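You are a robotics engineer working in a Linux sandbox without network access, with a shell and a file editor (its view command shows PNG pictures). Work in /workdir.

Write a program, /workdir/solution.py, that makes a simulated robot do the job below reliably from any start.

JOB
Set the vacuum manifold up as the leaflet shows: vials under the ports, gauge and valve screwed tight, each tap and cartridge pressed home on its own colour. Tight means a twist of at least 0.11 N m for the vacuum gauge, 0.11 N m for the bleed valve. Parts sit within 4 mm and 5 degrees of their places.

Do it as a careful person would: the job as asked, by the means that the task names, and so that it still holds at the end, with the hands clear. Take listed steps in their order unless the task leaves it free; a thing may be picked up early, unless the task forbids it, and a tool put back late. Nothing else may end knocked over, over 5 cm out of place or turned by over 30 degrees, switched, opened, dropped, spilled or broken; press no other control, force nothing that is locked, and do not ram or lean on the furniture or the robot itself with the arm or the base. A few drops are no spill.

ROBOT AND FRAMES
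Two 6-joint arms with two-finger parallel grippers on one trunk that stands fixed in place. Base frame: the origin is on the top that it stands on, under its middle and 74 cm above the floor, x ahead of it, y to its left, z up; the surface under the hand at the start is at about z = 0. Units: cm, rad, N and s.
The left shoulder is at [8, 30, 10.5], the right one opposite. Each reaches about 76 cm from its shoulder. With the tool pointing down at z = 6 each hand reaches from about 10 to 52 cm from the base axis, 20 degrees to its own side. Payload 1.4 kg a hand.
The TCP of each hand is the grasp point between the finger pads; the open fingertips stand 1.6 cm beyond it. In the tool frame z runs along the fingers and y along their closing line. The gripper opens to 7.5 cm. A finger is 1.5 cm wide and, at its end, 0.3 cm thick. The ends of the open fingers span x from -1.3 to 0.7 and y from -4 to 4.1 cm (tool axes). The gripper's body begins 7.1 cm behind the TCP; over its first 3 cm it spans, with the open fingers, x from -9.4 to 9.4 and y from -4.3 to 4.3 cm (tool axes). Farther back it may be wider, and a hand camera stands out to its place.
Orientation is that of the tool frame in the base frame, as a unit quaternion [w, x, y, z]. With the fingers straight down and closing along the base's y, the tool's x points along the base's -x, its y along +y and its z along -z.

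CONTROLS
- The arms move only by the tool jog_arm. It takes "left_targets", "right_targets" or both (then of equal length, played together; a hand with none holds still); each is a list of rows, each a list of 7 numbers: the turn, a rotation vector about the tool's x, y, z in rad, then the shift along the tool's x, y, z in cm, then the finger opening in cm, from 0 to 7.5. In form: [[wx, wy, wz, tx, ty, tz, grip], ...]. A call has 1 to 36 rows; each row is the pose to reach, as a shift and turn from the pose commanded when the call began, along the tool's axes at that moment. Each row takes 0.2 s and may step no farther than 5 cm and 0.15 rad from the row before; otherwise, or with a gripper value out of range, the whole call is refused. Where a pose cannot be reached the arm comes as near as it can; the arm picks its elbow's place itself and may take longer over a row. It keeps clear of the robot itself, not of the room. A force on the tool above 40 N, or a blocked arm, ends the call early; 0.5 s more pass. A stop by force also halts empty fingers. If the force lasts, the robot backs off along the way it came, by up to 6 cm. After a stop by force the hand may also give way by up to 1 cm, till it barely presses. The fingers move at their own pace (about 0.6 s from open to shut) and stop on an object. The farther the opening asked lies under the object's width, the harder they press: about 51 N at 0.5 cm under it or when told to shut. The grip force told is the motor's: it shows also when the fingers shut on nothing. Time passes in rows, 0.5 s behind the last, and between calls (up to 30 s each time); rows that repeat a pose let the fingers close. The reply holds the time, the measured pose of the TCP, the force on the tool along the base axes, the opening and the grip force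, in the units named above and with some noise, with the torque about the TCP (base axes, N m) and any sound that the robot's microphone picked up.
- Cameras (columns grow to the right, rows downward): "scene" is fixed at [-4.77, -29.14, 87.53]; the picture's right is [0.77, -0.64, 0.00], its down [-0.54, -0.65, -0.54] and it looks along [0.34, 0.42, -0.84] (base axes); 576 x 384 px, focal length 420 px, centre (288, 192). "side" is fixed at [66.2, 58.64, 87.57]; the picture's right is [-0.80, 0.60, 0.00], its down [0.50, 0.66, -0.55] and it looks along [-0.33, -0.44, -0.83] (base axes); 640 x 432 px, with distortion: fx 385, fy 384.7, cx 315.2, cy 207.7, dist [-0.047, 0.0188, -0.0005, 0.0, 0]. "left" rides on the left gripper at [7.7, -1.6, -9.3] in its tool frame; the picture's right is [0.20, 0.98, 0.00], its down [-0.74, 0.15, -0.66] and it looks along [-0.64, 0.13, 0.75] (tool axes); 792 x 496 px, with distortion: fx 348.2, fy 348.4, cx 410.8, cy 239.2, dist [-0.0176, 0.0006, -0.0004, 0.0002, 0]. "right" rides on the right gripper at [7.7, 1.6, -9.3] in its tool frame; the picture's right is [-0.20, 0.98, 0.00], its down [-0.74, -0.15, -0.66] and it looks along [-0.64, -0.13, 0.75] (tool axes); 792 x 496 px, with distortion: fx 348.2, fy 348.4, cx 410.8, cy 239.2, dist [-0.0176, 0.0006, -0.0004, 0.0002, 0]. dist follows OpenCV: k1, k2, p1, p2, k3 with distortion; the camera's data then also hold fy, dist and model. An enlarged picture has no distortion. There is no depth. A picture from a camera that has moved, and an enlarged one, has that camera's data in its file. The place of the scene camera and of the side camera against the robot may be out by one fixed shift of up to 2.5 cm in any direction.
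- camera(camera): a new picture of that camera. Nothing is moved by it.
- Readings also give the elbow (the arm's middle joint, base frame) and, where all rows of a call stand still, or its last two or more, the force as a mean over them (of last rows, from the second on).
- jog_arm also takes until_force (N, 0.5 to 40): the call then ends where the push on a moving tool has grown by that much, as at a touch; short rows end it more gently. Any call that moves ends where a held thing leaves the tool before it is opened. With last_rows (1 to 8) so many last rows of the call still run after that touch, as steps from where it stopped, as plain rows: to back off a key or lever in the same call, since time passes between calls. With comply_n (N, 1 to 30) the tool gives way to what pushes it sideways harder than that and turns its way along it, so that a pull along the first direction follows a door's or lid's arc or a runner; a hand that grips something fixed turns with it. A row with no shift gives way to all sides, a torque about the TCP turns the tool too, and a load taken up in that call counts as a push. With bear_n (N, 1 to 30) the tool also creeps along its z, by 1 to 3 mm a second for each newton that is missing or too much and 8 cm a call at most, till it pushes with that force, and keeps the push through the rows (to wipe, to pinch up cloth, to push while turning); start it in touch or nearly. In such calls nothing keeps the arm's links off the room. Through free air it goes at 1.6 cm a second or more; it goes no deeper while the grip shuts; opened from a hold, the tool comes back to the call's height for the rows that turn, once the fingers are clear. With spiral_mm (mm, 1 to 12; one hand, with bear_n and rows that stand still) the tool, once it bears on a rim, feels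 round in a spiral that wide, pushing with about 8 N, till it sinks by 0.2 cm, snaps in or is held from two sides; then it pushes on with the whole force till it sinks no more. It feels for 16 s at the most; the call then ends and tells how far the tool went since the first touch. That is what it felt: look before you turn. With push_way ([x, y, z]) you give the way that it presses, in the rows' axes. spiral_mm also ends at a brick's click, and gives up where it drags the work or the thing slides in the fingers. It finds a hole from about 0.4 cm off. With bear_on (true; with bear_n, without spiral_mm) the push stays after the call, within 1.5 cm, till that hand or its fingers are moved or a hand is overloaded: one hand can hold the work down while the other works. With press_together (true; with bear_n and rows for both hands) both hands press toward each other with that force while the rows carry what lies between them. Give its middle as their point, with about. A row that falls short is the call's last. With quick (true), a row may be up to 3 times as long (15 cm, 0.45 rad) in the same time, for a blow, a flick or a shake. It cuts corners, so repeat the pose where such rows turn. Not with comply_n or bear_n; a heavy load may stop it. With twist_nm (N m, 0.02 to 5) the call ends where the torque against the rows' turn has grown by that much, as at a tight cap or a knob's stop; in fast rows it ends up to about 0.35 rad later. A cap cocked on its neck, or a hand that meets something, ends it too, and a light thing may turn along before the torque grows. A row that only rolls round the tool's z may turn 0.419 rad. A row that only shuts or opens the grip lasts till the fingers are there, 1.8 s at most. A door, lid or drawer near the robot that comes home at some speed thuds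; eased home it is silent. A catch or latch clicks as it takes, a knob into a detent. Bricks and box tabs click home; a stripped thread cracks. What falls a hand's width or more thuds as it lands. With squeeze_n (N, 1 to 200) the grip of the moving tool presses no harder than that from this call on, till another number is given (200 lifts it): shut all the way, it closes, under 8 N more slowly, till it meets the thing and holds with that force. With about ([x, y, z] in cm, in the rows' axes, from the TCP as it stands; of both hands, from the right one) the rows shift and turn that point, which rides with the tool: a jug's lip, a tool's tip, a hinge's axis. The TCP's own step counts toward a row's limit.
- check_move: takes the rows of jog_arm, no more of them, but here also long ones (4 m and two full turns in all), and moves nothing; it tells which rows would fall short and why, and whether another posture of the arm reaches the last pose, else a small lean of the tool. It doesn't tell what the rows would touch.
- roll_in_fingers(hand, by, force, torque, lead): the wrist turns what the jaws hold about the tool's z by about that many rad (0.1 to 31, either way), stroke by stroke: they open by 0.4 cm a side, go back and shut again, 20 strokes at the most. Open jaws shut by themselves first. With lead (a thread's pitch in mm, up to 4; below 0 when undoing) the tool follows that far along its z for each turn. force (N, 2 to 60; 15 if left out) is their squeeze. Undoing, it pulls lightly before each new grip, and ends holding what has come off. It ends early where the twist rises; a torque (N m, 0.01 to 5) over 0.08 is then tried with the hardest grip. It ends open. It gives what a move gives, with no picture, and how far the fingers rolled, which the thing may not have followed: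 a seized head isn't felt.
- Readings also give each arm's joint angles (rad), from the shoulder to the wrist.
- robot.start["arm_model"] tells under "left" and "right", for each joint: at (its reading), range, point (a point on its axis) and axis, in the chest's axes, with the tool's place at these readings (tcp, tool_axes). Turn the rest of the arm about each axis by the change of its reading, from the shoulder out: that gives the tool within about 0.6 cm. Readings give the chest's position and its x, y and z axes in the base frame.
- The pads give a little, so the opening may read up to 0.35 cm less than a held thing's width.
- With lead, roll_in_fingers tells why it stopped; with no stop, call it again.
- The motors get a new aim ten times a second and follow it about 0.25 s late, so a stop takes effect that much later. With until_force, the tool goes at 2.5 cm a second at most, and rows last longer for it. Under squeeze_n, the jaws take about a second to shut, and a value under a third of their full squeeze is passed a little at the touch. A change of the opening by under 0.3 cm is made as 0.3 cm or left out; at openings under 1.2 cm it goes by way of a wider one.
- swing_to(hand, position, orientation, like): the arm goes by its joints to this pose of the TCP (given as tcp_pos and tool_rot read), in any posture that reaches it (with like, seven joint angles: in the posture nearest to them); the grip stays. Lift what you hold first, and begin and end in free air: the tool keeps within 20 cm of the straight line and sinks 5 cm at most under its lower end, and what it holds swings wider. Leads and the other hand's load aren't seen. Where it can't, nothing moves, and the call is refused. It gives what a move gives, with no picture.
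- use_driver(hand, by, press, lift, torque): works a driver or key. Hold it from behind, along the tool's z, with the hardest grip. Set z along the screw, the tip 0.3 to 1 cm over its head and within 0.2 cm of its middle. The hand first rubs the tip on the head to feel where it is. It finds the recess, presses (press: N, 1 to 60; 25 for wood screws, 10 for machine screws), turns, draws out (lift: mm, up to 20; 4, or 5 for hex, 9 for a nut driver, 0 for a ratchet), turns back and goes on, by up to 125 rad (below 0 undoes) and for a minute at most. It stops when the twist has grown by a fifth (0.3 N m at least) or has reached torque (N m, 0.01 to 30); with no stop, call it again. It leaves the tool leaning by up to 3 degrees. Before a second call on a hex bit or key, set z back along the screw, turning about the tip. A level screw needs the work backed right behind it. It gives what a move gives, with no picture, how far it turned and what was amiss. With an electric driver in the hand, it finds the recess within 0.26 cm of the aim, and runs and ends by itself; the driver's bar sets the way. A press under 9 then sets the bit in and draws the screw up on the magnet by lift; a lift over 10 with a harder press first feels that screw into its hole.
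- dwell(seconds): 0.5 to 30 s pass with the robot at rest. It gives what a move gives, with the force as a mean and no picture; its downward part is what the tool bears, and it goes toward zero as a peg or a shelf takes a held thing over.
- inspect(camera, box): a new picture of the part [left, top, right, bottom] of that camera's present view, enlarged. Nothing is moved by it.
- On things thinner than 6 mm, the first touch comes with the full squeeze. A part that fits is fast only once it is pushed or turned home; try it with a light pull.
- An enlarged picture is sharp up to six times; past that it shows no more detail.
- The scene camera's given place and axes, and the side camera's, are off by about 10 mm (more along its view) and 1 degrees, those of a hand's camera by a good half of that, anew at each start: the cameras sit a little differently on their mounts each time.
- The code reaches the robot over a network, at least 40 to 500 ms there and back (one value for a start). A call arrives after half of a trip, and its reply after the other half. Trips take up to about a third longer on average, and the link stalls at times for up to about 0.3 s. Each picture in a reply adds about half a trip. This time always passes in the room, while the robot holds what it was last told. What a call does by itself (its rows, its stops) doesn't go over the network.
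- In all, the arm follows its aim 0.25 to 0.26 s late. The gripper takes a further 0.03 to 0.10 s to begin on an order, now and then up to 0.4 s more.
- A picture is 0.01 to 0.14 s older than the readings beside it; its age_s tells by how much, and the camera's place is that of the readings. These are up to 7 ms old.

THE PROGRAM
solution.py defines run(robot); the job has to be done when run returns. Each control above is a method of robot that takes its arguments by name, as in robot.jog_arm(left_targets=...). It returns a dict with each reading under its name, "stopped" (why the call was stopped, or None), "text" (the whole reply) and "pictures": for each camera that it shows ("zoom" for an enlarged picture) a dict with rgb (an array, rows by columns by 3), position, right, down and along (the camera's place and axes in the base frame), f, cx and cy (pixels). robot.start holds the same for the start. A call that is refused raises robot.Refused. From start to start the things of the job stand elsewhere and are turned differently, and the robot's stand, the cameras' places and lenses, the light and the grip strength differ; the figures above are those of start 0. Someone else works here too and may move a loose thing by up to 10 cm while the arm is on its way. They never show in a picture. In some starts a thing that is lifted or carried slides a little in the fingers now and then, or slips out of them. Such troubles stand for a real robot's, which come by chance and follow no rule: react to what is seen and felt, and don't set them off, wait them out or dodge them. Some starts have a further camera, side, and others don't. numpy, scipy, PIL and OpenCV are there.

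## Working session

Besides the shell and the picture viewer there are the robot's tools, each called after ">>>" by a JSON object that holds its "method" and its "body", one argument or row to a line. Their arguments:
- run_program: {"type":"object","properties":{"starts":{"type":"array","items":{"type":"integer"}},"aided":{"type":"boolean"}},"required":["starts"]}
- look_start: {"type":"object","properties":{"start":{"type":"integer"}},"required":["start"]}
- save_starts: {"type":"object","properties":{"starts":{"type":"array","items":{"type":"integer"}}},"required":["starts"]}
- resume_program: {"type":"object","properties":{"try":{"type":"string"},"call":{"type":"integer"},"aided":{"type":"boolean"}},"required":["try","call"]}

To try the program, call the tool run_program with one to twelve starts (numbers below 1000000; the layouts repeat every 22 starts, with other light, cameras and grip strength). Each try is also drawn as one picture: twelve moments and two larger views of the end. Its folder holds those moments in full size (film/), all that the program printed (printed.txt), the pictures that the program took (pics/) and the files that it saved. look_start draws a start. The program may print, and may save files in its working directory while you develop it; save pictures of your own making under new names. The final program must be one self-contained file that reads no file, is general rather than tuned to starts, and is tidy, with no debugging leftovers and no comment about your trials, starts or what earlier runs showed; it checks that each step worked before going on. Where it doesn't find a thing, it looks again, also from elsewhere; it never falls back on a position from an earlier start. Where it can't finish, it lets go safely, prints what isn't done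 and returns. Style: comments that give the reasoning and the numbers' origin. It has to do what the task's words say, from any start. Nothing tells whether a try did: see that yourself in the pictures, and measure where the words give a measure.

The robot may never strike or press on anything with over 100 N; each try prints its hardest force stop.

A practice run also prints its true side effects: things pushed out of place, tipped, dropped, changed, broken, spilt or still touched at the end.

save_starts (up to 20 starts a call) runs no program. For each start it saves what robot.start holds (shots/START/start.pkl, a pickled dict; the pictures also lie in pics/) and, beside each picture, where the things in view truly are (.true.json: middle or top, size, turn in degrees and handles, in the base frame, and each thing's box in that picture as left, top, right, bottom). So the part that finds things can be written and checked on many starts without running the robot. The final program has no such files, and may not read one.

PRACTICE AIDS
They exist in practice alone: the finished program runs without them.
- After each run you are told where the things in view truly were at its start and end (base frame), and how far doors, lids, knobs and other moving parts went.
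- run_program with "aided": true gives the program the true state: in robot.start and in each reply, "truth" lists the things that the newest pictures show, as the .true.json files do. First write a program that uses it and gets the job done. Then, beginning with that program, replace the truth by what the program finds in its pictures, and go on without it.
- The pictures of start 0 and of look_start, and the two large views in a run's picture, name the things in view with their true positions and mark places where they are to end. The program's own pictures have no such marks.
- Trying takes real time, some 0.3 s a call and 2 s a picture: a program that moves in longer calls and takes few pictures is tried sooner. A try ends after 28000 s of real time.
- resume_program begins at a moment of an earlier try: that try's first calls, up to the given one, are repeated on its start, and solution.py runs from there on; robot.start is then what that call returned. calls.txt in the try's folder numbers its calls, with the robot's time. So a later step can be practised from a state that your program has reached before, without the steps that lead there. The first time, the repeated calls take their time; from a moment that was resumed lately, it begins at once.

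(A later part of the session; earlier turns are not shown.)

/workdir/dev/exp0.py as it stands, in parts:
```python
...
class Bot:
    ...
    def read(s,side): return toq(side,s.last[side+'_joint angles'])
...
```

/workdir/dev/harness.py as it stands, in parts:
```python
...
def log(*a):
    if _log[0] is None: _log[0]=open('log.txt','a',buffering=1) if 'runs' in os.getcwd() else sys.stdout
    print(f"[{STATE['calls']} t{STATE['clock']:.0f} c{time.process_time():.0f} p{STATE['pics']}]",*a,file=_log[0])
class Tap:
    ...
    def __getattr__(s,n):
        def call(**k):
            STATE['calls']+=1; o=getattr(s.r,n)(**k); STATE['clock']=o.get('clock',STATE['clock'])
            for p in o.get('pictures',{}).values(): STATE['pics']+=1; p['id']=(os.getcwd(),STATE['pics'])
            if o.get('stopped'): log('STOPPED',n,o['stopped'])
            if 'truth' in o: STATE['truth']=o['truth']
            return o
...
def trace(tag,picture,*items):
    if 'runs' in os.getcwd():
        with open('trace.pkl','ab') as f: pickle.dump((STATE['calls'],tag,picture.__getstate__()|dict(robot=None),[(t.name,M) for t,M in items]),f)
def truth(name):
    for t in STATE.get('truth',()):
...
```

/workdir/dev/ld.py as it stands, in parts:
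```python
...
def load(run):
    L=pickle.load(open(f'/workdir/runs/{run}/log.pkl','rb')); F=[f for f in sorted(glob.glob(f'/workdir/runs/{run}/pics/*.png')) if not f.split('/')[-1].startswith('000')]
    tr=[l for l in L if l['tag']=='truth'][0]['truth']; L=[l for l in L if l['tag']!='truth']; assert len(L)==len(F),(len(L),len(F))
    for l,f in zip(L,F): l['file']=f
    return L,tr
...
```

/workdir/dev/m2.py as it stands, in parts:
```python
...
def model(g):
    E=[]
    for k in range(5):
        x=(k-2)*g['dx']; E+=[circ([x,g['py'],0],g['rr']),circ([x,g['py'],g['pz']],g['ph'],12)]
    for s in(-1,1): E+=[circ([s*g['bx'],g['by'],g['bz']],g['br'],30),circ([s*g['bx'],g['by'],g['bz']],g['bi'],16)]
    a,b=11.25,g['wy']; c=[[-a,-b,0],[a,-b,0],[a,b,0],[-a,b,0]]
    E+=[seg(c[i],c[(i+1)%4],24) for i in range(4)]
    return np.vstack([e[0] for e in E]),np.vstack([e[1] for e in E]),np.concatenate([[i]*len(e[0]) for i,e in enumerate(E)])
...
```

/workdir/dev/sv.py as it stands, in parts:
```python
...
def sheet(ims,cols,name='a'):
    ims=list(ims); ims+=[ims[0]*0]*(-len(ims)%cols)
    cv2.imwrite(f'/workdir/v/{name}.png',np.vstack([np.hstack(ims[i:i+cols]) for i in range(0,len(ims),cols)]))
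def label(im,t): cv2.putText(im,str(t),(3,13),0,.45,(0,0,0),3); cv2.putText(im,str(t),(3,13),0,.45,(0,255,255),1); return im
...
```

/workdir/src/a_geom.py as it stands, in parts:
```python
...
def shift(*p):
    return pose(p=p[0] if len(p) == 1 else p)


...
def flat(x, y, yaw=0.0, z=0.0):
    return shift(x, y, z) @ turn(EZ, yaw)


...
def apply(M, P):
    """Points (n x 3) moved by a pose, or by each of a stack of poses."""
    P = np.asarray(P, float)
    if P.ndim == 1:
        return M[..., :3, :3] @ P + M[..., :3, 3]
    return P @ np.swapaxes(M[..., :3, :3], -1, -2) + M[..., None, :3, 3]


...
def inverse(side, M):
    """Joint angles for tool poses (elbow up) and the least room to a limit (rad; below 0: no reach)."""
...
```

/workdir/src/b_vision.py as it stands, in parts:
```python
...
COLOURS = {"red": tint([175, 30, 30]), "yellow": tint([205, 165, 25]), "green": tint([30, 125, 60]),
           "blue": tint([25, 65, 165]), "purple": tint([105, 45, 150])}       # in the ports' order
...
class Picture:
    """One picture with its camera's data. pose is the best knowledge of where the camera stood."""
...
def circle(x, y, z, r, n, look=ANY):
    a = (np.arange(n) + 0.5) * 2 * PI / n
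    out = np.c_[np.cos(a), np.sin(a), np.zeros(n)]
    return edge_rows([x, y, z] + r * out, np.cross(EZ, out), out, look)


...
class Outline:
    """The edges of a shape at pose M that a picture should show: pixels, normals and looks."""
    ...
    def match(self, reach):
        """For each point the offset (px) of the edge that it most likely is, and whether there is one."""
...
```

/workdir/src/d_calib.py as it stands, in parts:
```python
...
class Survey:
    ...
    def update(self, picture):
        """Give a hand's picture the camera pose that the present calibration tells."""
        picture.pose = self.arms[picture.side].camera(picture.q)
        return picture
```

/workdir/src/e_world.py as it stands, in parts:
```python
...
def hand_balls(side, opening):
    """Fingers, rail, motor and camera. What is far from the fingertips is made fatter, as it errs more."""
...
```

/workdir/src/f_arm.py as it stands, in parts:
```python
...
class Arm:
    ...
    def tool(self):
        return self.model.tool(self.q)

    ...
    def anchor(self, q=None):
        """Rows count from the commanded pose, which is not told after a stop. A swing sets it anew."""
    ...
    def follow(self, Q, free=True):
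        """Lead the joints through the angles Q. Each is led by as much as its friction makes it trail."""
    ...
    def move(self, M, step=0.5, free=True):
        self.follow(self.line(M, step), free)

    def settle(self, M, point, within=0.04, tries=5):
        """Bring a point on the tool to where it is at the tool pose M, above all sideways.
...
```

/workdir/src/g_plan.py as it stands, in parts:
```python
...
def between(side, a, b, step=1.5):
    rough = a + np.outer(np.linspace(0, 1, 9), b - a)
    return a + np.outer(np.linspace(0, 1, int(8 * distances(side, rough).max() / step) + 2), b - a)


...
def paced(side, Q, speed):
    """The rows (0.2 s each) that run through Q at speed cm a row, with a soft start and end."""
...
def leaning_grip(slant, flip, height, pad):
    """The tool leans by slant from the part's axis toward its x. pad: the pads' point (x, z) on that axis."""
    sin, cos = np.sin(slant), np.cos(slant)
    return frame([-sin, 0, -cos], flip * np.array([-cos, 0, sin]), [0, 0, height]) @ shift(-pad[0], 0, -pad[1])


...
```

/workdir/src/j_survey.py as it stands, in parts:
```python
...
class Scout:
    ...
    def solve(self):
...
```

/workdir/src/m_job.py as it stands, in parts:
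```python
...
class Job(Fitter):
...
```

```bash
cd /workdir/runs; grep -v "^\[.*\] big\|parts" 010_start4/log.txt | sed "s/\[{'name.*//" | cut -c1-250 | head -62
```

```text
[92 t266 c53 p39] missing ['unseen']
[92 t266 c53 p39] PLAN rack 3.5
[94 t284 c53 p40] take rack left slant 30 open 5.8 score 0.73 165 moved [ 0.03 -0.1   0.05] at [48.14 54.42  4.  ]
[99 t291 c53 p40]    off [-0.02 -0.04 -0.39] opening 4.34 want 4.04
[101 t293 c54 p41]    in hand 0.75 172 [-0.3   0.3   0.4   0.37  0.03  0.29] opening 4.34
[103 t302 c54 p41]    watcher right  worth 1.27 far 28 across 0.96 up 0.27
[107 t304 c54 p43]    measure [(0.74, 171), (0.0, 0), (0.51, 180), (0.83, 213)] grip [-0.1  -0.1  -0.    0.01 -0.   -0.  ] base [-0.    0.   -0.2  -0.11 -0.07  0.  ] cam [-0.2   0.2  -0.    0.1   0.15 -0.02] 
        offset [0.11 0.08 9.67] tilt [0.  0.2] yaw 0.2 doubt [0.18 0.05 0.07]
[111 t309 c54 p43]    lined up [-0.12  0.11  0.05]
[112 t311 c54 p43]    entered [0.04 0.61 8.99] aim 7.8 force [ 1.9 -0.3  7.3]
[121 t318 c54 p45]    measure [(0.74, 171), (0.0, 0), (0.57, 179), (0.8, 217)] grip [ 0.1   0.   -0.1   0.01  0.01 -0.  ] base [-0.1   0.   -0.1  -0.07 -0.01 -0.02] cam [-0.2   0.2  -0.1   0.14  0.18 -0.  ] 
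        offset [ 0.31 -0.13  9.86] tilt [-0.4 -0.1] yaw -0.6 doubt [0.18 0.05 0.06]
[127 t322 c54 p47]    measure [(0.71, 170), (0.0, 0), (0.51, 180), (0.76, 221)] grip [0. 0. 0. 0. 0. 0.] base [-0.   -0.1   0.2  -0.02 -0.04 -0.04] cam [-0.2   0.1  -0.    0.18  0.19 -0.02] 
        offset [ 0.32  0.09 10.04] tilt [-0.6 -0.3] yaw -0.6 doubt [0.15 0.05 0.05]
[133 t327 c54 p49]    measure [(0.75, 170), (0.0, 0), (0.58, 181), (0.76, 223)] grip [-0.   -0.    0.    0.   -0.01  0.  ] base [-0.1   0.1  -0.2  -0.04  0.07  0.02] cam [-0.2   0.3  -0.1   0.15  0.16 -0.01] 
        offset [ 0.3  -0.22  9.99] tilt [-0.8  0.1] yaw -0.1 doubt [0.15 0.05 0.05]
[139 t331 c54 p51]    measure [(0.72, 167), (0.0, 0), (0.59, 140), (0.72, 220)] grip [ 0.1  -0.    0.   -0.    0.01  0.02] base [ 0.1   0.1   0.3   0.02 -0.11 -0.11] cam [-0.2   0.2   0.1   0.15  0.21  0.  ] 
        offset [ 0.02  0.26 10.2 ] tilt [-0.9 -0.4] yaw -0.3 doubt [0.15 0.05 0.06]
[143 t335 c54 p51]    lined up [ 0.2  -0.04  0.05]
[144 t338 c54 p51]    entered [-0.07  0.05  8.03] aim 7.8 force [ 3.8 -0.9  1.4]
[145 t342 c54 p51]    down [0.19 0.25 0.18] force [-0.4 -1.3  7.7]
[147 t342 c55 p53]    measure [(0.75, 168), (0.8, 80), (0.64, 190), (0.85, 176)] grip [-0.1  -0.   -0.   -0.02  0.04 -0.04] base [ 0.2  -0.1  -0.3   0.04  0.18  0.18] cam [-0.3   0.1  -0.2   0.11  0.15 -0.09] 
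        offset [ 0.13  0.09 -0.08] tilt [-0.1  0.3] yaw 0.4 doubt [0.08 0.04 0.04]
[151 t345 c55 p55]    measure [(0.62, 143), (0.82, 99), (0.58, 195), (0.74, 194)] grip [ 0.7  -0.   -0.9   0.2   0.06 -0.17] base [ 0.3   0.    0.1  -0.04  0.02 -0.04] cam [-0.2   0.4  -0.2  -0.02  0.17 -0.1 ] 
        offset [ 0.24  0.04 -0.13] tilt [-0.  -0.4] yaw -0.7 doubt [0.05 0.04 0.04]
[151 t345 c55 p55] SET rack 
[151 t345 c55 p55] PLAN vial 1 3.6
[155 t355 c55 p56] take vial 1 left slant 30 open 3.4 score 0.81 163 moved [-0.03  0.12 -0.01] at [54.98  4.81  3.93]
[162 t365 c55 p56]    off [0.08 0.07 0.08] opening 1.5 want 1.6
[164 t367 c55 p57]    in hand 0.78 127 [-0.    0.8  -0.2  -0.02  0.02 -0.09] opening 1.5
[164 t367 c55 p57] stage vial 1 5 cost 3.2 [51.5  35.68  3.75]
[166 t373 c56 p58]    in hand 0.87 124 [ 0.3  -1.4  -0.3   0.1   0.01  0.  ] opening 1.44
[169 t379 c56 p58] PLAN vial 1 1.8
[172 t384 c56 p59] take vial 1 left slant 20 open 3.4 score 0.86 156 moved [ 0.43 -0.04  0.03] at [51.5  35.68  3.75]
[177 t392 c56 p59]    off [ 0.04 -0.08 -0.03] opening 1.44 want 1.6
[179 t394 c56 p60]    in hand 0.96 112 [ 0.3   1.8  -0.1  -0.09  0.03 -0.07] opening 1.44
[181 t404 c56 p60]    watcher right  worth 1.11 far 36 across 0.95 up 0.27
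[182 t404 c56 p61]    in hand 0.86 118 [ 0.2  -0.2  -0.1   0.05  0.02 -0.1 ] opening 1.44
[189 t410 c57 p63]    measure [(0.91, 111), (0.65, 107), (0.75, 134), (0.57, 107)] grip [ 0.5   0.7  -0.    0.11 -0.03  0.15] base [ 0.3   0.1  -0.4   0.27  0.02 -0.13] cam [-0.    0.    0.1   0.04  0.17  0.06] 
        offset [-0.27  0.03  5.58] tilt [-0.1 -1.1] yaw -64.9 doubt [0.04 0.04 0.03]
[196 t415 c57 p65]    measure [(0.9, 103), (0.65, 113), (0.76, 140), (0.55, 105)] grip [ 0.1   0.4  -0.   -0.06  0.02 -0.02] base [-0.1  -0.    0.1   0.07  0.04  0.  ] cam [-0.1   0.   -0.    0.05  0.15  0.1 ] 
        offset [-0.16  0.18  5.36] tilt [-0.3 -0.4] yaw -65.0 doubt [0.04 0.04 0.03]
[202 t419 c57 p67]    measure [(0.92, 102), (0.66, 116), (0.75, 142), (0.57, 104)] grip [ 0. -0.  0.  0. -0.  0.] base [-0.    0.1  -0.2   0.04  0.02 -0.  ] cam [-0.1  -0.1   0.1   0.    0.13  0.1 ] 
        offset [-0.05  0.26  5.59] tilt [-0.5 -1. ] yaw -64.6 doubt [0.04 0.04 0.03]
[209 t424 c57 p69]    measure [(0.88, 103), (0.64, 122), (0.76, 143), (0.58, 106)] grip [-0.  0.  0. -0. -0.  0.] base [ 0.    0.1   0.1  -0.05  0.05 -0.  ] cam [-0.1  -0.1   0.    0.05  0.09  0.1 ] 
        offset [-0.01 -0.25  5.46] tilt [-0.2  0. ] yaw -65.2 doubt [0.04 0.05 0.03]
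[213 t429 c57 p69]    lined up [-0.14 -0.03 -0.25]
[214 t432 c57 p69]    entered [ 0.11 -0.07  2.7 ] aim 2.85 force [-0.3  2.1  3.1]
[215 t434 c57 p69]    down [-0.02  0.05  0.33] force [ 0.3 -0.2  9.6]
[217 t434 c57 p71]    measure [(0.82, 38), (0.71, 75), (0.72, 183), (0.74, 35)] grip [-0.6  -1.    0.    0.11 -0.07  0.02] base [-0.3  -0.1   0.3  -0.05 -0.03  0.05] cam [-0.2  -0.1  -0.    0.14  0.06  0.05] 
        offset [0.02 0.01 0.3 ] tilt [0.4 1.2] yaw -65.6 doubt [0.08 0.1  0.03]
[221 t438 c57 p73]    measure [(0.8, 84), (0.7, 77), (0.75, 183), (0.68, 78)] grip [ 0.1  -0.5  -0.    0.04 -0.02  0.15] base [-0.2  -0.   -0.1  -0.    0.06 -0.15] cam [-0.1  -0.    0.    0.11  0.01  0.2 ] 
        offset [-0.   -0.12  0.29] tilt [-0.3  0.2] yaw -65.5 doubt [0.07 0.06 0.03]
[221 t438 c57 p73] SET vial 1 
[221 t438 c58 p73] PLAN vial 2 1.7
[225 t449 c58 p74] take vial 2 left slant 20 open 3.4 score 0.81 156 moved [ 0.06 -0.12  0.03] at [17.71 -7.14  3.66]
[232 t459 c58 p74]    off [-0.23 -0.03  0.12] opening 1.5 want 1.6
[234 t461 c58 p75]    in hand 0.88 109 [-0.4   0.7   0.1  -0.29  0.03 -0.32] opening 1.5
[236 t472 c58 p75]    watcher right  worth 1.17 far 34 across 0.95 up 0.23
[237 t472 c58 p76]    in hand 0.82 110 [ 0.5  -0.3  -0.2   0.02  0.01 -0.01] opening 1.5
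[244 t478 c58 p78]    measure [(0.73, 105), (0.63, 150), (0.8, 171), (0.37, 115)] grip [ 4.5  -4.    0.    0.46  0.51 -0.06] base [ 0.2   0.3  -0.   -0.06 -0.03  0.05] cam [-0.1  -0.1  -0.    0.12  0.06  0.13] 
        offset [ 0.18 -0.87  5.24] tilt [-2.   6.2] yaw -123.9 doubt [0.05 0.05 0.03]
```

```bash
cd /workdir/runs; sed "s/\[{'name.*//" 010_start4/log.txt | awk '/PLAN cover/{p=1} p' | grep -v "in hand\|  off \|watcher" | sed 's/grip \[[^]]*\]//; s/cam \[[^]]*\]//; s/np.float64//g' | cut -c1-330 | head -90
```

```text
[449 t715 c65 p137] PLAN cover 4.0
[452 t721 c66 p138] take cover left slant 10 open 1.6 score 0.73 268 moved [ 0.09  0.02 -0.01] at [24.61 52.6   4.  ]
[470 t748 c66 p141]    measure [(0.67, 217), (0.0, 0), (0.0, 0), (0.75, 179), (0.42, 206), (0.55, 378)]  base [-0.1  -0.4   0.   -0.19 -0.16  0.  ]  
        offset [0.37 0.41 2.52] tilt [ 0.8 -1. ] yaw -0.2 doubt [0.14 0.11 0.05]
[477 t753 c66 p143]    measure [(0.66, 216), (0.0, 0), (0.0, 0), (0.76, 173), (0.37, 207), (0.56, 377)]  base [-0.1  -0.2  -0.2  -0.07 -0.02 -0.01]  
        offset [-0.13  0.34  2.44] tilt [ 0.4 -0.5] yaw 0.6 doubt [0.12 0.09 0.04]
[484 t758 c67 p145]    measure [(0.67, 213), (0.0, 0), (0.0, 0), (0.72, 170), (0.33, 204), (0.56, 370)]  base [ 0.   -0.1  -0.    0.07 -0.03  0.02]  
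        offset [-0.03 -0.15  2.43] tilt [-0.3  0.5] yaw 0.1 doubt [0.12 0.09 0.05]
[490 t762 c67 p147]    measure [(0.68, 213), (0.0, 0), (0.0, 0), (0.76, 165), (0.27, 203), (0.55, 366)]  base [-0.1  -0.1   0.   -0.03 -0.01 -0.  ]  
        offset [ 0.18 -0.38  2.43] tilt [0.2 0.5] yaw -0.3 doubt [0.12 0.1  0.05]
[494 t767 c67 p147]    lined up [0.34 0.32 0.12]
[495 t770 c67 p147]    entered [-0.03  0.22  0.59] aim 0.5 force [ 5.7 -3.8  0.4]
[496 t770 c67 p147]    down [-0.03  0.24 -0.03] force [ 6.1 -0.2  0.5]
[498 t770 c67 p149]    measure [(0.7, 217), (0.0, 0), (0.0, 0), (0.76, 145), (0.28, 176), (0.54, 377)]  base [-0.1  -0.2  -0.1  -0.06  0.02 -0.02]  
        offset [ 0.01  0.17 -0.  ] tilt [ 0.4 -0.5] yaw 0.1 doubt [0.15 0.12 0.06]
[502 t775 c67 p151]    measure [(0.67, 266), (0.0, 0), (0.0, 0), (0.75, 140), (0.29, 177), (0.55, 397)]  base [-0.   -0.    0.1  -0.02  0.03 -0.  ]  
        offset [ 0.02  0.14 -0.01] tilt [ 0.4 -0.5] yaw 0.1 doubt [0.15 0.12 0.07]
[502 t775 c67 p151] SET cover 
[502 t775 c68 p151] PLAN gauge 1.8
[505 t784 c68 p152] take gauge left slant 30 open 6.0 score 1.0 96 moved [ 0.01  0.13 -0.07] at [19.61 27.77  2.41]
[521 t812 c69 p155]    measure [(0.77, 98), (0.51, 65), (0.41, 187), (0.72, 65)]  base [ 0.    0.1  -0.2  -0.03  0.06  0.15]  
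        offset [ 0.01 -0.01  0.61] tilt [ 0.9 -0.1] yaw -95.5 doubt [0.05 0.04 0.03]
[525 t816 c69 p155]    lined up [-0.05 -0.1  -0.04]
[526 t818 c69 p155]    entered [0.05 0.18 0.7 ] aim -0.15 force [ 3.  -1.2  6.7]
[527 t820 c69 p155]    push [0.05 0.18 0.7 ] [0.6 0.3 7.2] left joints allow a turn about the tool's z of: [2.967, -1.222]
[529 t820 c69 p157]    measure [(0.84, 99), (0.54, 59), (0.38, 184), (0.76, 66)]  base [-0.   -0.    0.2  -0.07 -0.21 -0.02]  
        offset [0.11 0.43 0.74] tilt [ 1.2 -2.5] yaw -96.2 doubt [0.05 0.03 0.03]
[530 t826 c69 p157]    turned 1.2000000000000002 [0.21 0.95 0.79] [-4.4 -1.7 -1.8] left joints allow a turn about the tool's z of: [1.571, -2.793]
[533 t827 c69 p159]    measure [(0.82, 99), (0.43, 69), (0.4, 199), (0.62, 76)]  base [-0.    0.3   0.4   0.08  0.03  0.04]  
        offset [0.14 0.93 0.76] tilt [ 0.5 -3.8] yaw -165.4 doubt [0.04 0.04 0.03]
[537 t831 c69 p161]    measure [(0.2, 96), (0.46, 37), (0.46, 187), (0.17, 98)]  base [ 0.    0.1   0.3   0.02  0.02 -0.03]  
        offset [-0.02 -0.02  0.03] tilt [-0.1  0. ] yaw -165.7 doubt [0.11 0.12 0.31]
[537 t831 c69 p161] SET gauge []
[537 t831 c69 p161]    regrip left 0.0 3.5130531788969375
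[543 t850 c70 p163]    measure [(0.11, 99), (0.66, 41), (0.63, 153), (0.1, 99)]  base [ 0.1   0.1  -0.4   0.03 -0.07 -0.03]  
        offset [-0.05  0.05  0.06] tilt [-0.2  0.2] yaw -165.3 doubt [0.13 0.1  0.31]
[550 t906 c70 p163] STOPPED roll_in_fingers the twist at the wrist rose to the torque asked for
[550 t906 c70 p163]    rolled fingers rolled: 0.419 strokes: 2 stopped: the twist at the wrist rose to the torque asked for [-0.05, -0.02, -0.1]
[552 t906 c70 p165]    measure [(0.15, 98), (0.5, 10), (0.61, 153), (0.13, 98)]  base [ 0.1   0.1  -0.4   0.21  0.18 -0.01]  
        offset [-0.26 -0.13  0.07] tilt [-0.3  0.2] yaw -164.8 doubt [0.21 0.22 0.33]
[553 t962 c70 p165] STOPPED roll_in_fingers the grip shut on nothing
[553 t962 c70 p165]    rolled fingers rolled: 0.052 strokes: 1 stopped: the grip shut on nothing [0.07, 0.01, -0.06]
[555 t962 c70 p167]    measure [(0.05, 40), (0.56, 34), (0.63, 158), (0.08, 24)]  base [ 0.1   0.1  -0.5   0.11  0.07 -0.01]  
        offset [-0.36 -0.21  0.08] tilt [-0.4  0.3] yaw -164.4 doubt [0.11 0.12 0.31]
[557 t965 c70 p167] PLAN valve 1.7
[560 t977 c71 p168] take valve left slant 77 open 4.4 score 0.68 77 moved [ 0.   -0.    0.01] at [42.08 32.46  1.14]
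[578 t1006 c71 p171]    measure [(0.85, 54), (0.51, 115), (0.62, 128), (0.67, 64)]  base [-0.1  -0.1   0.5   0.06  0.03  0.15]  
        offset [0.01 0.19 1.18] tilt [-0.7 -1.4] yaw 61.5 doubt [0.05 0.04 0.02]
[584 t1011 c71 p173]    measure [(0.83, 58), (0.56, 108), (0.63, 116), (0.52, 65)]  base [-0.1  -0.1   0.1  -0.12 -0.    0.02]  
        offset [0.03 0.4  0.98] tilt [-0.1  0.6] yaw 62.1 doubt [0.04 0.05 0.03]
[591 t1016 c72 p175]    measure [(0.84, 51), (0.55, 102), (0.58, 101), (0.63, 54)]  base [ 0.   -0.    0.3   0.07  0.07  0.01]  
        offset [-0.09  0.07  0.7 ] tilt [-0.  1.] yaw 61.6 doubt [0.04 0.05 0.02]
[595 t1020 c72 p175]    lined up [ 0.11  0.1  -0.25]
[596 t1022 c72 p175]    entered [-0.07  0.28  0.44] aim -0.15 force [-3.8  0.8  9.2]
[597 t1024 c72 p175]    push [-0.18  0.29  0.35] [-4.   2.5  6.4] left joints allow a turn about the tool's z of: [2.094, -2.094]
[599 t1024 c72 p177]    measure [(0.87, 47), (0.45, 103), (0.58, 88), (0.76, 54)]  base [-0.1   0.1   0.8  -0.1   0.12 -0.12]  
        offset [-0.1   0.08  0.49] tilt [ 0.7 -0.5] yaw 60.6 doubt [0.05 0.05 0.02]
[600 t1026 c72 p177]    turned 0.2 [-0.03  0.18  0.57] [-8.5  2.6  0.2] left joints allow a turn about the tool's z of: [1.92, -2.269]
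[603 t1027 c72 p179]    measure [(0.86, 50), (0.6, 86), (0.58, 90), (0.77, 52)]  base [-0.1   0.1   0.5   0.09 -0.07  0.09]  
        offset [-0.03  0.03  0.47] tilt [-0.2 -0.4] yaw 48.0 doubt [0.05 0.04 0.02]
[607 t1031 c72 p181]    measure [(0.67, 89), (0.62, 45), (0.64, 94), (0.75, 87)]  base [ 0.   -0.    0.1  -0.16  0.1  -0.1 ]  
        offset [ 0.03 -0.    0.57] tilt [-0.8 -0.3] yaw 48.0 doubt [0.04 0.03 0.02]
[607 t1031 c72 p181] SET valve []
[607 t1031 c72 p181] TROUBLE the valve cannot be reached from the top
[607 t1031 c72 p181] PLAN red tap 2.6
[610 t1042 c72 p182] take red tap right slant 65 open 2.9 score 0.89 106 moved [-0.17  0.1   0.04] at [ 55.82 -19.55   0.61]
[628 t1066 c73 p185]    measure [(0.64, 83), (0.68, 41), (0.0, 0), (0.0, 0)]  base [-0.1  -0.2  -0.   -0.09  0.23 -0.28]  
        offset [-0.02  0.23  1.15] tilt [ 1.3 -0.2] yaw -115.5 doubt [0.23 0.08 0.05]
[634 t1071 c73 p187]    measure [(0.62, 84), (0.63, 41), (0.0, 0), (0.0, 0)]  base [-0.   -0.1   0.1  -0.08 -0.02 -0.  ]  
        offset [ 0.11 -0.07  1.01] tilt [0.5 1. ] yaw -115.1 doubt [0.2  0.08 0.05]
[638 t1075 c73 p187]    lined up [ 0.02 -0.07  0.16]
[639 t1077 c73 p187]    entered [-0.09 -0.15  0.51] aim -0.15 force [-0.9 -3.8  4.3]
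[641 t1077 c73 p189]    measure [(0.63, 75), (0.51, 45), (0.0, 0), (0.0, 0)]  base [ 0.    0.3   0.   -0.11 -0.08  0.01]  
        offset [ 0.17 -0.08  0.45] tilt [0.3 2.1] yaw -115.8 doubt [0.24 0.11 0.05]
[642 t1079 c73 p189]    push 10 [ 0.02 -0.06  0.06] [ 0.6  3.  12.8] right joints allow a turn about the tool's z of: [1.745, -1.047]
[643 t1081 c73 p189] STOPPED jog_arm stopped in row 5 (right hand): the arm was blocked; the commanded pose is now the measured one
[643 t1081 c73 p189] TROUBLE the right arm stopped: stopped in row 5 (right hand): the arm was blocked; the commanded pose is now the measured one
[652 t1089 c74 p191]    measure [(0.5, 88), (0.38, 110), (0.0, 0), (0.0, 0)]  base [ 0.   -0.1  -0.3   0.42  0.47 -1.48]  
        offset [ 0.02 -1.02  3.56] tilt [-1.1  3. ] yaw -121.1 doubt [0.23 0.07 0.05]
[659 t1095 c74 p193]    measure [(0.48, 89), (0.15, 137), (0.0, 0), (0.0, 0)]  base [0. 0. 0. 0. 0. 0.]  
        offset [-0.08 -0.9   3.26] tilt [1.4 5. ] yaw -122.6 doubt [0.24 0.18 0.11]
[666 t1101 c74 p195]    measure [(0.49, 89), (0.24, 104), (0.0, 0), (0.0, 0)]  base [0. 0. 0. 0. 0. 0.]  
        offset [ 0.09 -0.87  3.24] tilt [1.2 4.8] yaw -122.2 doubt [0.24 0.18 0.11]
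[673 t1107 c74 p197]    measure [(0.48, 87), (0.21, 136), (0.0, 0), (0.0, 0)]  base [0. 0. 0. 0. 0. 0.]  
        offset [ 0.06 -0.76  3.19] tilt [0.9 4.5] yaw -121.9 doubt [0.24 0.18 0.11]
[677 t1111 c74 p197]    lined up [-0.11 -0.82 -1.78]
[678 t1115 c74 p197]    entered [-0.11 -0.86  3.09] aim -0.15 force [-1.7  4.9 14.2]
[680 t1115 c74 p199]    measure [(0.48, 88), (0.16, 139), (0.0, 0), (0.0, 0)]  base [0. 0. 0. 0. 0. 0.]  
        offset [-0.   -0.84  3.06] tilt [1.9 5.4] yaw -122.0 doubt [0.31 0.25 0.16]
[681 t1118 c74 p199] STOPPED jog_arm stopped in row 5 (right hand): the arm was blocked; the commanded pose is now the measured one
```

```bash
cd /workdir/dev; cat > tv.py <<'E'
# tv.py RUN first last [cols] : sheet of the traced fits of calls first..last
from sv import *
import c_shapes as C
def shape(name):
    w=name.split(); 
    if w[0] in COLOURS: return getattr(C,w[1]+'_shape')(COLOURS[w[0]])
    return getattr(C,w[0]+'_shape')()
def traces(run):
    with open(f'/workdir/runs/{run}/trace.pkl','rb') as f:
        while True:
            try: yield pickle.load(f)
            except EOFError: return
def pic(d): p=Picture.__new__(Picture); p.__dict__.update(d); return p
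if __name__=='__main__':
    run=sys.argv[1]; want=[]
    for a in sys.argv[2].split(','): want+=range(int(a.split('-')[0]),int(a.split('-')[-1])+1)
    cols=int(sys.argv[3]) if len(sys.argv)>3 else 2; k=1.5/cols if cols>1 else 1; G={}
    for call,tag,d,items in traces(run):
        if call in want: G.setdefault(call,[pic(d),[],[]]); G[call][1]+=items; G[call][2].append(tag)
    ims=[]
    for call,(p,items,tags) in G.items():
        im=cv2.resize(p.rgb[...,::-1],None,fx=k,fy=k,interpolation=cv2.INTER_AREA)
        for name,M in items if len(sys.argv)<5 else ():
            o=Outline(p,shape(name),M)
            if len(o.uv):
                off,ok=o.match(max(2,.1*o.scale))
                for u,g,f in zip(o.uv,ok,off): cv2.circle(im,tuple((u*k*16).round().astype(int).tolist()),14,(0,255,0) if g and abs(f)<max(1,.05*o.scale) else (255,0,255),-1,cv2.LINE_AA,4)
        ims.append(label(cv2.resize(im,(int(792*k),int(496*k))),f'{call} {p.side} '+'; '.join(tags)))
    os.system('rm -f /workdir/v/a.png'); sheet(ims,cols)
E
python tv.py 010_start4 520-521,528-529,536-537,598-599,606-607,627-628 3
```

```text
(no output)
```

View /workdir/v/a.png

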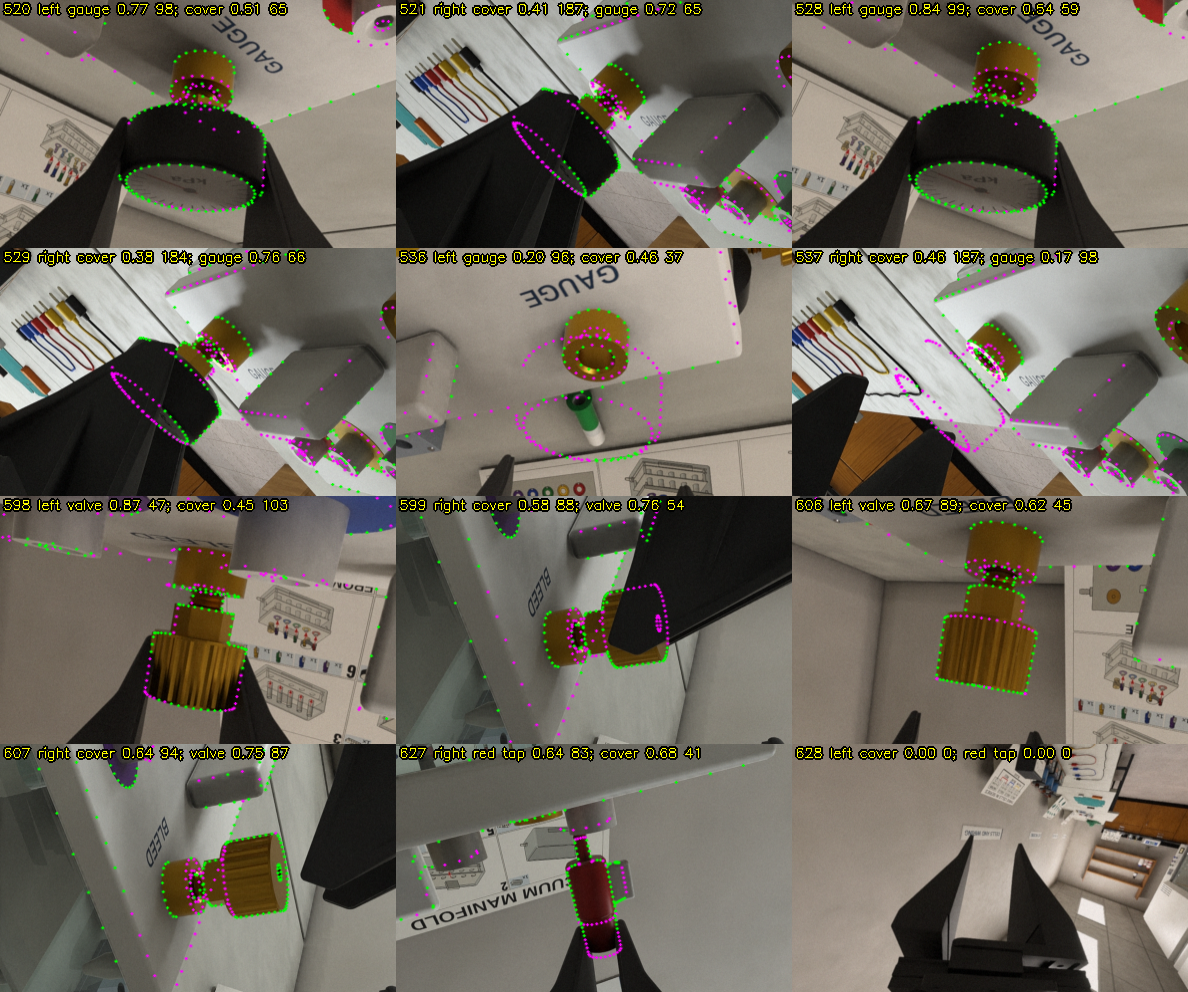

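```bash
cd /workdir; python - <<'E'
s=open('dev/harness.py').read()
s=s.replace("            if o.get('stopped'): log(","""            if 'runs' in os.getcwd():
                with open('rec.pkl','ab') as f: pickle.dump((STATE['calls'],n,k,{a:b for a,b in o.items() if a not in('pictures','truth')},STATE.get('tag'),{x:a.aim for x,a in STATE.get('arms',{}).items()}),f)
            if o.get('stopped'): log(""")
s+='''
def records(run):
    with open(f'/workdir/runs/{run}/rec.pkl','rb') as f:
        while True:
            try: yield pickle.load(f)
            except EOFError: return
'''
open('dev/harness.py','w').write(s)
E
cp solution.py dev/sol_job.py
cat > solution.py <<'E'
import sys; sys.path[:0]=['/workdir/dev']
from harness import *
from m_job import *
def run(robot):
    S=Job(Tap(robot)); R=np.random.default_rng(int(os.getcwd().split('start')[-1])); a=S.arms['left']; D=[]
    send=a.send
    def s2(aims,**k):
        b=(a.aim,a.read); send(aims,**k); D.append((STATE['tag'],*b,np.array(aims),a.read,a.force))
    a.send=s2; a.anchor(); STATE['tag']='go'
    try:
      for n in range(9):
        while True:
            M=flat(R.uniform(22,36),R.uniform(10,28),R.uniform(-PI,PI),R.uniform(17,22))@leaning_grip(R.uniform(.3,1.5),R.choice([1,-1]),0,(0,0))
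            if inverse('left',M)[1]>.2 and inverse('left',shift(0,0,3)@M)[1]>.1 and apply(M,hand_balls('left',2.)[:,:3])[:,2].min()>14: break
        STATE['tag']='go'; a.follow(paced('left',between('left',a.q,a.model.solve(shift(0,0,3)@M)[0]),3.6))
        STATE['tag']='down'; a.move(M,.5); log('arrive',M[:3,3]-a.tool[:3,3])
        STATE['tag']='wait'; a.send([a.aim]*3)
        for k in range(2):
            STATE['tag']='settle'; M=shift(R.normal(0,.2,3)*k)@M; log('settle',a.settle(M,[0,0,2],.04,4))
        # single joints: small aim steps, held for 2 rows
        for j in R.permutation(6)[:3]:
            STATE['tag']=f'j{j}'; sg=R.choice([1,-1]); a.send([np.where(np.arange(6)==j,a.read+sg*FRICTION*.7,a.aim)]*2)
            for k in range(7): a.send([a.aim+np.eye(6)[j]*sg*.003]*2)
    except Exception: log(traceback.format_exc())
    pickle.dump(D,open('D.pkl','wb'))
E
```

```text
(no output)
```

>>> {"method": "run_program", "body": {
  "starts": [4,9,10]
}}

```text
start 4: the program ran to its end; ended at 330 s after 303 calls; force stops 0; side effects: none; picture: runs/011_start4/film.png
truly, at the start (base frame, cm): manifold tank middle [31.0, 18.7, 5.0], turned -90.0 degrees; manifold tube rack middle [46.4, 55.4, 4.4], turned -85.0 degrees; manifold cover middle [23.0, 53.0, 3.1], turned 29.0 degrees; collection vial middle [13.3, 9.2, 3.8], turned -49.0 degrees; collection vial middle [54.4, 6.1, 3.8], turned 44.0 degrees; collection vial middle [20.9, -10.8, 3.8], turned -143.0 degrees; collection vial middle [41.5, 11.0, 3.8], turned 47.0 degrees; collection vial middle [17.4, -6.9, 3.8], turned -87.0 degrees; red manifold tap middle [56.1, -18.0, 0.5], turned -17.0 degrees; red cartridge middle [36.2, 0.8, 0.9], turned -85.0 degrees;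 yellow manifold tap middle [42.7, 23.8, 0.5], turned 1.0 degrees; yellow cartridge middle [34.7, -24.9, 0.9], turned 124.0 degrees; green manifold tap middle [8.7, -15.7, 0.5], turned 162.0 degrees; green cartridge middle [53.5, 17.3, 0.9], turned -12.0 degrees; blue manifold tap middle [21.2, 20.0, 0.5], turned 95.0 degrees; blue cartridge middle [26.3, -10.2, 0.9], turned -93.0 degrees
truly, at the end (base frame, cm): manifold tank middle [31.0, 18.7, 5.0], turned -90.0 degrees; manifold tube rack middle [46.4, 55.4, 4.4], turned -85.0 degrees; manifold cover middle [23.0, 53.0, 3.1], turned 29.0 degrees; collection vial middle [13.3, 9.2, 3.8], turned -49.0 degrees; collection vial middle [54.4, 6.1, 3.8], turned 44.0 degrees; collection vial middle [20.9, -10.8, 3.8], turned -143.0 degrees; collection vial middle [41.5, 11.0, 3.8], turned 47.0 degrees; collection vial middle [17.4, -6.9, 3.8], turned -87.0 degrees; red manifold tap middle [56.1, -18.0, 0.5], turned -17.0 degrees; red cartridge middle [36.2, 0.8, 0.9], turned -85.0 degrees; yellow manifold tap middle [42.7, 23.8, 0.5], turned 1.0 degrees; yellow cartridge middle [34.7, -24.9, 0.9], turned 124.0 degrees; green manifold tap middle [8.7, -15.7, 0.5], turned 162.0 degrees; green cartridge middle [53.5, 17.3, 0.9], turned -12.0 degrees; blue manifold tap middle [21.2, 20.0, 0.5], turned 95.0 degrees; blue cartridge middle [26.3, -10.2, 0.9], turned -93.0 degrees

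start 9: the program ran to its end; ended at 365 s after 309 calls; force stops 0; side effects: none; picture: runs/011_start9/film.png
truly, at the start (base frame, cm): manifold tank middle [31.0, 13.7, 5.0], turned -90.0 degrees; manifold tube rack middle [51.4, 54.1, 4.4], turned -63.0 degrees; manifold cover middle [32.2, 44.5, 3.1], turned 87.0 degrees; collection vial middle [56.0, -13.9, 3.8], turned -152.0 degrees; collection vial middle [13.7, -9.7, 3.8], turned -61.0 degrees; collection vial middle [58.2, -19.1, 3.8], turned -151.0 degrees; collection vial middle [33.7, -31.6, 3.8], turned 107.0 degrees; collection vial middle [33.5, -8.6, 3.8], turned -29.0 degrees; red manifold tap middle [16.4, 15.3, 0.5], turned -14.0 degrees; red cartridge middle [20.7, -28.2, 0.9], turned -86.0 degrees; yellow manifold tap middle [33.7, -12.2, 0.5], turned -177.0 degrees; yellow cartridge middle [36.1, -4.0, 0.9], turned -82.0 degrees; green manifold tap middle [44.9, -6.7, 0.5], turned -63.0 degrees; green cartridge middle [21.3, -18.4, 0.9], turned -88.0 degrees; blue manifold tap middle [43.1, -26.1, 0.5], turned -137.0 degrees; blue cartridge middle [41.3, 16.7, 0.9], turned -116.0 degrees
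truly, at the end (base frame, cm): manifold tank middle [31.0, 13.7, 5.0], turned -90.0 degrees; manifold tube rack middle [51.4, 54.1, 4.4], turned -63.0 degrees; manifold cover middle [32.2, 44.5, 3.1], turned 87.0 degrees; collection vial middle [56.0, -13.9, 3.8], turned -152.0 degrees; collection vial middle [13.7, -9.7, 3.8], turned -61.0 degrees; collection vial middle [58.2, -19.1, 3.8], turned -151.0 degrees; collection vial middle [33.7, -31.6, 3.8], turned 107.0 degrees; collection vial middle [33.5, -8.6, 3.8], turned -29.0 degrees; red manifold tap middle [16.4, 15.3, 0.5], turned -14.0 degrees; red cartridge middle [20.7, -28.2, 0.9], turned -86.0 degrees; yellow manifold tap middle [33.7, -12.2, 0.5], turned -177.0 degrees; yellow cartridge middle [36.1, -4.0, 0.9], turned -82.0 degrees; green manifold tap middle [44.9, -6.7, 0.5], turned -63.0 degrees; green cartridge middle [21.3, -18.4, 0.9], turned -88.0 degrees; blue manifold tap middle [43.1, -26.1, 0.5], turned -137.0 degrees; blue cartridge middle [41.3, 16.7, 0.9], turned -116.0 degrees

start 10: the program ran to its end; ended at 358 s after 309 calls; force stops 0; side effects: none; picture: runs/011_start10/film.png
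truly, at the start (base frame, cm): manifold tank middle [26.1, 15.4, 5.0], turned 3.0 degrees; manifold tube rack middle [59.7, 48.1, 4.4], turned -3.0 degrees; manifold cover middle [27.4, 52.8, 3.1], turned 143.0 degrees; collection vial middle [20.1, 33.9, 3.8], turned -149.0 degrees; collection vial middle [20.8, -18.8, 3.8], turned 107.0 degrees; collection vial middle [54.3, -11.1, 3.8], turned 174.0 degrees; collection vial middle [52.9, 5.7, 3.8], turned 174.0 degrees; collection vial middle [35.8, -21.3, 3.8], turned 177.0 degrees; red manifold tap middle [17.7, -7.0, 0.5], turned 60.0 degrees; red cartridge middle [36.9, 25.5, 0.9], turned 13.0 degrees; yellow manifold tap middle [46.5, 29.1, 0.5], turned -13.0 degrees; yellow cartridge middle [56.9, -25.4, 0.9], turned -116.0 degrees; green manifold tap middle [42.9, -11.8, 0.5], turned -177.0 degrees; green cartridge middle [26.5, -3.8, 0.9], turned -104.0 degrees; blue manifold tap middle [34.2, -1.3, 0.5], turned -138.0 degrees; blue cartridge middle [12.7, 2.8, 0.9], turned -138.0 degrees
truly, at the end (base frame, cm): manifold tank middle [26.1, 15.4, 5.0], turned 3.0 degrees; manifold tube rack middle [59.7, 48.1, 4.4], turned -3.0 degrees; manifold cover middle [27.4, 52.8, 3.1], turned 143.0 degrees; collection vial middle [20.1, 33.9, 3.8], turned -149.0 degrees; collection vial middle [20.8, -18.8, 3.8], turned 107.0 degrees; collection vial middle [54.3, -11.1, 3.8], turned 174.0 degrees; collection vial middle [52.9, 5.7, 3.8], turned 174.0 degrees; collection vial middle [35.8, -21.3, 3.8], turned 177.0 degrees; red manifold tap middle [17.7, -7.0, 0.5], turned 60.0 degrees; red cartridge middle [36.9, 25.5, 0.9], turned 13.0 degrees; yellow manifold tap middle [46.5, 29.1, 0.5], turned -13.0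 degrees; yellow cartridge middle [56.9, -25.4, 0.9], turned -116.0 degrees; green manifold tap middle [42.9, -11.8, 0.5], turned -177.0 degrees; green cartridge middle [26.5, -3.8, 0.9], turned -104.0 degrees; blue manifold tap middle [34.2, -1.3, 0.5], turned -138.0 degrees; blue cartridge middle [12.7, 2.8, 0.9], turned -138.0 degrees
```

```bash
cd /workdir; cat > dev/s1.py <<'E'
import pickle,numpy as np
np.set_printoptions(precision=1,suppress=True,linewidth=200)
for n in (4,9):
    D=pickle.load(open(f'/workdir/runs/011_start{n}/D.pkl','rb')); cnt=0
    for tag,a0,r0,aims,r1,f in D:
        if tag=='go': cnt+=1
        if tag in('down','wait','settle') and cnt<=3: print(tag.ljust(6),'daim',((aims[-1]-a0)*1e3).round().astype(int),'dq',(r1-r0)*1e3,'lag',((aims[-1]-r1)*1e3).round().astype(int))
    print()
E
python dev/s1.py; cut -d']' -f2- runs/011_start9/log.txt | tr '\n' ' ' | cut -c1-900
```

```text
down   daim [  25  -39  159 -154    2    2] dq [  16.  -37.  156. -126.    6.    8.] lag [  4 -12  15 -18  13  11]
wait   daim [0 0 0 0 0 0] dq [ 0.  0.  3. -7.  0.  0.] lag [  4 -12  12 -11  13  11]
settle daim [-24   0   0  34 -31 -29] dq [-14.  -5.   2.  11.  -6.  -3.] lag [ -5  -7  10  12 -12 -15]
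settle daim [ -5   0   0 -41  -9  -9] dq [-10.   0.   0. -16. -14. -19.] lag [  0  -7  10 -13  -7  -5]
settle daim [26  0  0 36 32 29] dq [15.  0.  2.  5.  6.  5.] lag [10 -7  8 19 19 19]
settle daim [2 0 0 2 6 5] dq [ 6.  0.  0. 11. 10. 12.] lag [ 7 -7  8 10 16 12]
settle daim [-26   0   0 -34   8 -30] dq [-18.   0.   0. -11.   7.  -9.] lag [ -2  -7   8 -13  17  -9]
settle daim [ 26   0   0  37 -31   0] dq [18.  0.  0. 13. -3. -1.] lag [  7  -7   8  11 -12  -8]
settle daim [-26   0   0 -37   0  28] dq [-14.   0.   0. -18.  -2.   3.] lag [ -5  -7   8  -8 -10  18]
settle daim [25  0  0 37 30  0] dq [14.  0.  0. 16.  7.  5.] lag [ 5 -7  8 13 14 13]
down   daim [   6  -51  190 -141   -1   -9] dq [  -2.  -55.  164. -108.   -8.  -20.] lag [  1  -5   8 -17  -5 -11]
wait   daim [0 0 0 0 0 0] dq [ 0.  0.  0. -5.  0.  0.] lag [  1  -5   8 -12  -5 -11]
settle daim [17  0  0  0 30 27] dq [14.  1. -2.  0. 14.  6.] lag [  4  -6  10 -12  11  10]
settle daim [-36  48 -51  41 -36 -34] dq [-23.  32. -17.  10. -13.  -9.] lag [ -9  10 -24  19 -13 -15]
settle daim [ -1 -45   0   0  30  -2] dq [ -8. -30.  -7.   5.   4.  -9.] lag [ -2  -5 -17  14  14  -8]
settle daim [ 25  47   0   4 -33  30] dq [21. 37. -2.  6. -7.  9.] lag [  3   5 -15  13 -12  13]
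settle daim [-26 -38   0 -34  33   2] dq [-21. -30.   2.  -7.   9.   3.] lag [ -2  -3 -17 -14  12  12]
down   daim [  -5  -81  175 -112    2    2] dq [   2.  -61.  142. -106.   10.    5.] lag [  2  -9  11 -19  10  12]
wait   daim [0 0 0 0 0 0] dq [ 0.  0.  0. -6.  0.  0.] lag [  2  -9  11 -13  10  12]
settle daim [-19  46   0  35 -30 -27] dq [-11.  28.   3.   4.  -8.  -3.] lag [ -6   9   8  18 -12 -12]
settle daim [ 24 -43   0  -1   0  -1] dq [ 11. -28.   4.   2.  -6.  -4.] lag [  8  -6   4  16  -6 -10]
settle daim [-25  37   0 -40  30   0] dq [-16.  23.  -2.  -9.   7.  -1.] lag [ -2   8   6 -15  17  -9]
settle daim [ 26 -39   0  37   0  28] dq [ 21. -25.   2.   5.   7.   7.] lag [ 3 -5  4 17 10 12]
settle daim [-21  52  19 -57 -30   4] dq [-12.  39.  12. -22. -12.   7.] lag [ -6   8  11 -18  -8  10]
settle daim [ 24 -40   0   0  33 -30] dq [ 17. -25.   2.  -7.  16.  -6.] lag [  2  -7   9 -11   9 -14]
settle daim [-41   0   0   0 -59 -10] dq [-35.   0.   3.  -4. -37. -12.] lag [ -4  -7   6  -7 -13 -13]
settle daim [31  0  0 29 40 30] dq [19. -2.  0.  2. 14.  2.] lag [ 8 -5  6 20 12 16]

down   daim [  -1  -25  138 -109   -1    2] dq [  -4.  -30.  141. -110.   -2.   -3.] lag [ -5  -6  14 -18 -14  -6]
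wait   daim [0 0 0 0 0 0] dq [ 0. -2.  4. -4. -2.  0.] lag [ -5  -4  10 -14 -12  -6]
settle daim [23 38  0 -7 30 27] dq [11. 28. -2. -7.  7. 10.] lag [  7   5  12 -14  11  11]
settle daim [-24 -39   0  40 -31 -29] dq [ -5. -28.   3.   7.  -3.  -5.] lag [-12  -6   9  19 -17 -14]
settle daim [  0  38   0 -37  -1   0] dq [-6. 28. -1. -1. -4. -5.] lag [ -7   4  10 -17 -14  -9]
settle daim [ 25 -40   0  36  31  27] dq [ 13. -26.   1.   1.   9.  10.] lag [ 5 -9  9 18  8  9]
settle daim [  4  46   0 -41   0   2] dq [ 3. 35. -1. -1.  2.  2.] lag [  6   2  10 -22   6   9]
settle daim [-24 -40   0   0 -28   0] dq [ -9. -33.   1.  -7.  -6.   3.] lag [ -9  -5   9 -16 -16   6]
settle daim [ 24  40   0  -2  32 -28] dq [  6.  28.  -1.  -2.   2. -14.] lag [  9   7  10 -15  13  -8]
settle daim [  0 -40   0  37   0  30] dq [  3. -28.   1.   3.   5.  13.] lag [ 6 -5  9 19  8  9]
down   daim [   0  -68  156 -142    4    9] dq [   1.  -44.  117. -103.    7.   18.] lag [  6 -13  13 -17  15  13]
wait   daim [0 0 0 0 0 0] dq [ 0. -5.  1. -7.  4.  2.] lag [  6  -8  12 -10  11  11]
settle daim [-24  44   0  36 -31 -25] dq [-17.  28.  -1.   9. -14. -11.] lag [-2  8 13 18 -6 -3]
settle daim [ 26 -40   0   2  32  30] dq [ 19. -27.   3.   5.  10.  19.] lag [ 5 -5 10 15 16  9]
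settle daim [-25  39   0 -41   0 -31] dq [-17.  21.   4. -18.   2. -24.] lag [-3 13  6 -8 14  1]
settle daim [ 27 -44   0  32 -31  26] dq [ 14. -31.   1.   4. -10.  16.] lag [ 9  0  5 20 -7 12]
settle daim [-38   0  23 -49 -10 -46] dq [-28.   2.  18. -16. -11. -35.] lag [ -1  -2  10 -14  -5   1]
settle daim [27  0  0 -2 35 28] dq [14.  0.  1. -5.  7. 12.] lag [ 12  -2   9 -10  22  17]
settle daim [  1   0   0  35   3 -30] dq [ 7. -2.  0.  5.  9. -9.] lag [ 7  0  9 20 16 -4]
settle daim [-26   0   0 -35 -33  29] dq [-18.   2.   0.  -2.  -7.  14.] lag [ -1  -2   9 -13 -10  11]
down   daim [   0    9  138 -156  -31   -2] dq [  -3.    9.  110. -138.   -1.  -18.] lag [ -3  18   4  -2 -14   4]
wait   daim [0 0 0 0 0 0] dq [ 0.  0.  2. -5.  0.  0.] lag [ -3  18   2   3 -14   4]
settle daim [26  0  0 37 39 31] dq [16.  5.  1. 21.  7. 20.] lag [ 7 13  1 19 18 14]
settle daim [-24   0   0 -35   8   8] dq [-9.  2.  0. -7. 10. 17.] lag [-8 11  1 -9 16  5]
settle daim [ 27   0   0  -7 -41 -34] dq [ 12.   0.   0. -17.  -7. -24.] lag [  7  11   1   1 -18  -4]
settle daim [-26   0 -31  41  -9  29] dq [-14.   1.  -5.  24. -12.  14.] lag [ -6  10 -25  18 -15  11]
settle daim [ 26   0   0 -37  32 -28] dq [ 12.  -1.  -3. -14.   0.  -9.] lag [  8  11 -22  -5  17  -8]
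settle daim [-25   0   0  39 -34  30] dq [-15.   1.  -2.  14.  -2.   3.] lag [ -2  10 -20  21 -15  19]

 arrive [ 0.1   0.06 -0.12]  settle [ 0.03 -0.03 -0.01]  settle [ 0.05  0.02 -0.19]  arrive [ 0.08 -0.   -0.27]  settle [ 0.14 -0.03 -0.42]  settle [0.02 0.16 0.  ]  arrive [-0.14  0.03  0.09]  settle [-0.   -0.01  0.03]  settle [ 0.06  0.16 -0.07]  arrive [-0.17 -0.06 -0.11]  settle [-0.01 -0.17 -0.02]  settle [ 0.03  0.19 -0.05]  arrive [ 0.02  0.09 -0.14]  settle [ 0.02  0.03 -0.06]  settle [ 0.11  0.11 -0.07]  arrive [0.06 0.03 0.01]  settle [-0.01 -0.03 -0.09]  settle [-0.03 -0.02  0.05]  arrive [ 0.07 -0.19 -0.32]  settle [-0.12  0.08  0.14]  settle [-0.01  0.03  0.04]  arrive [-0.12  0.04 -0.03]  settle [-0.09 -0.01 -0.3 ]  settle [ 0.07 -0.    0.05]  arrive [-0.02 -0.18 -0.24]  settle [-0.06  0.11 -0.12]  settle [-0.13  0.07 -0.35] 
```

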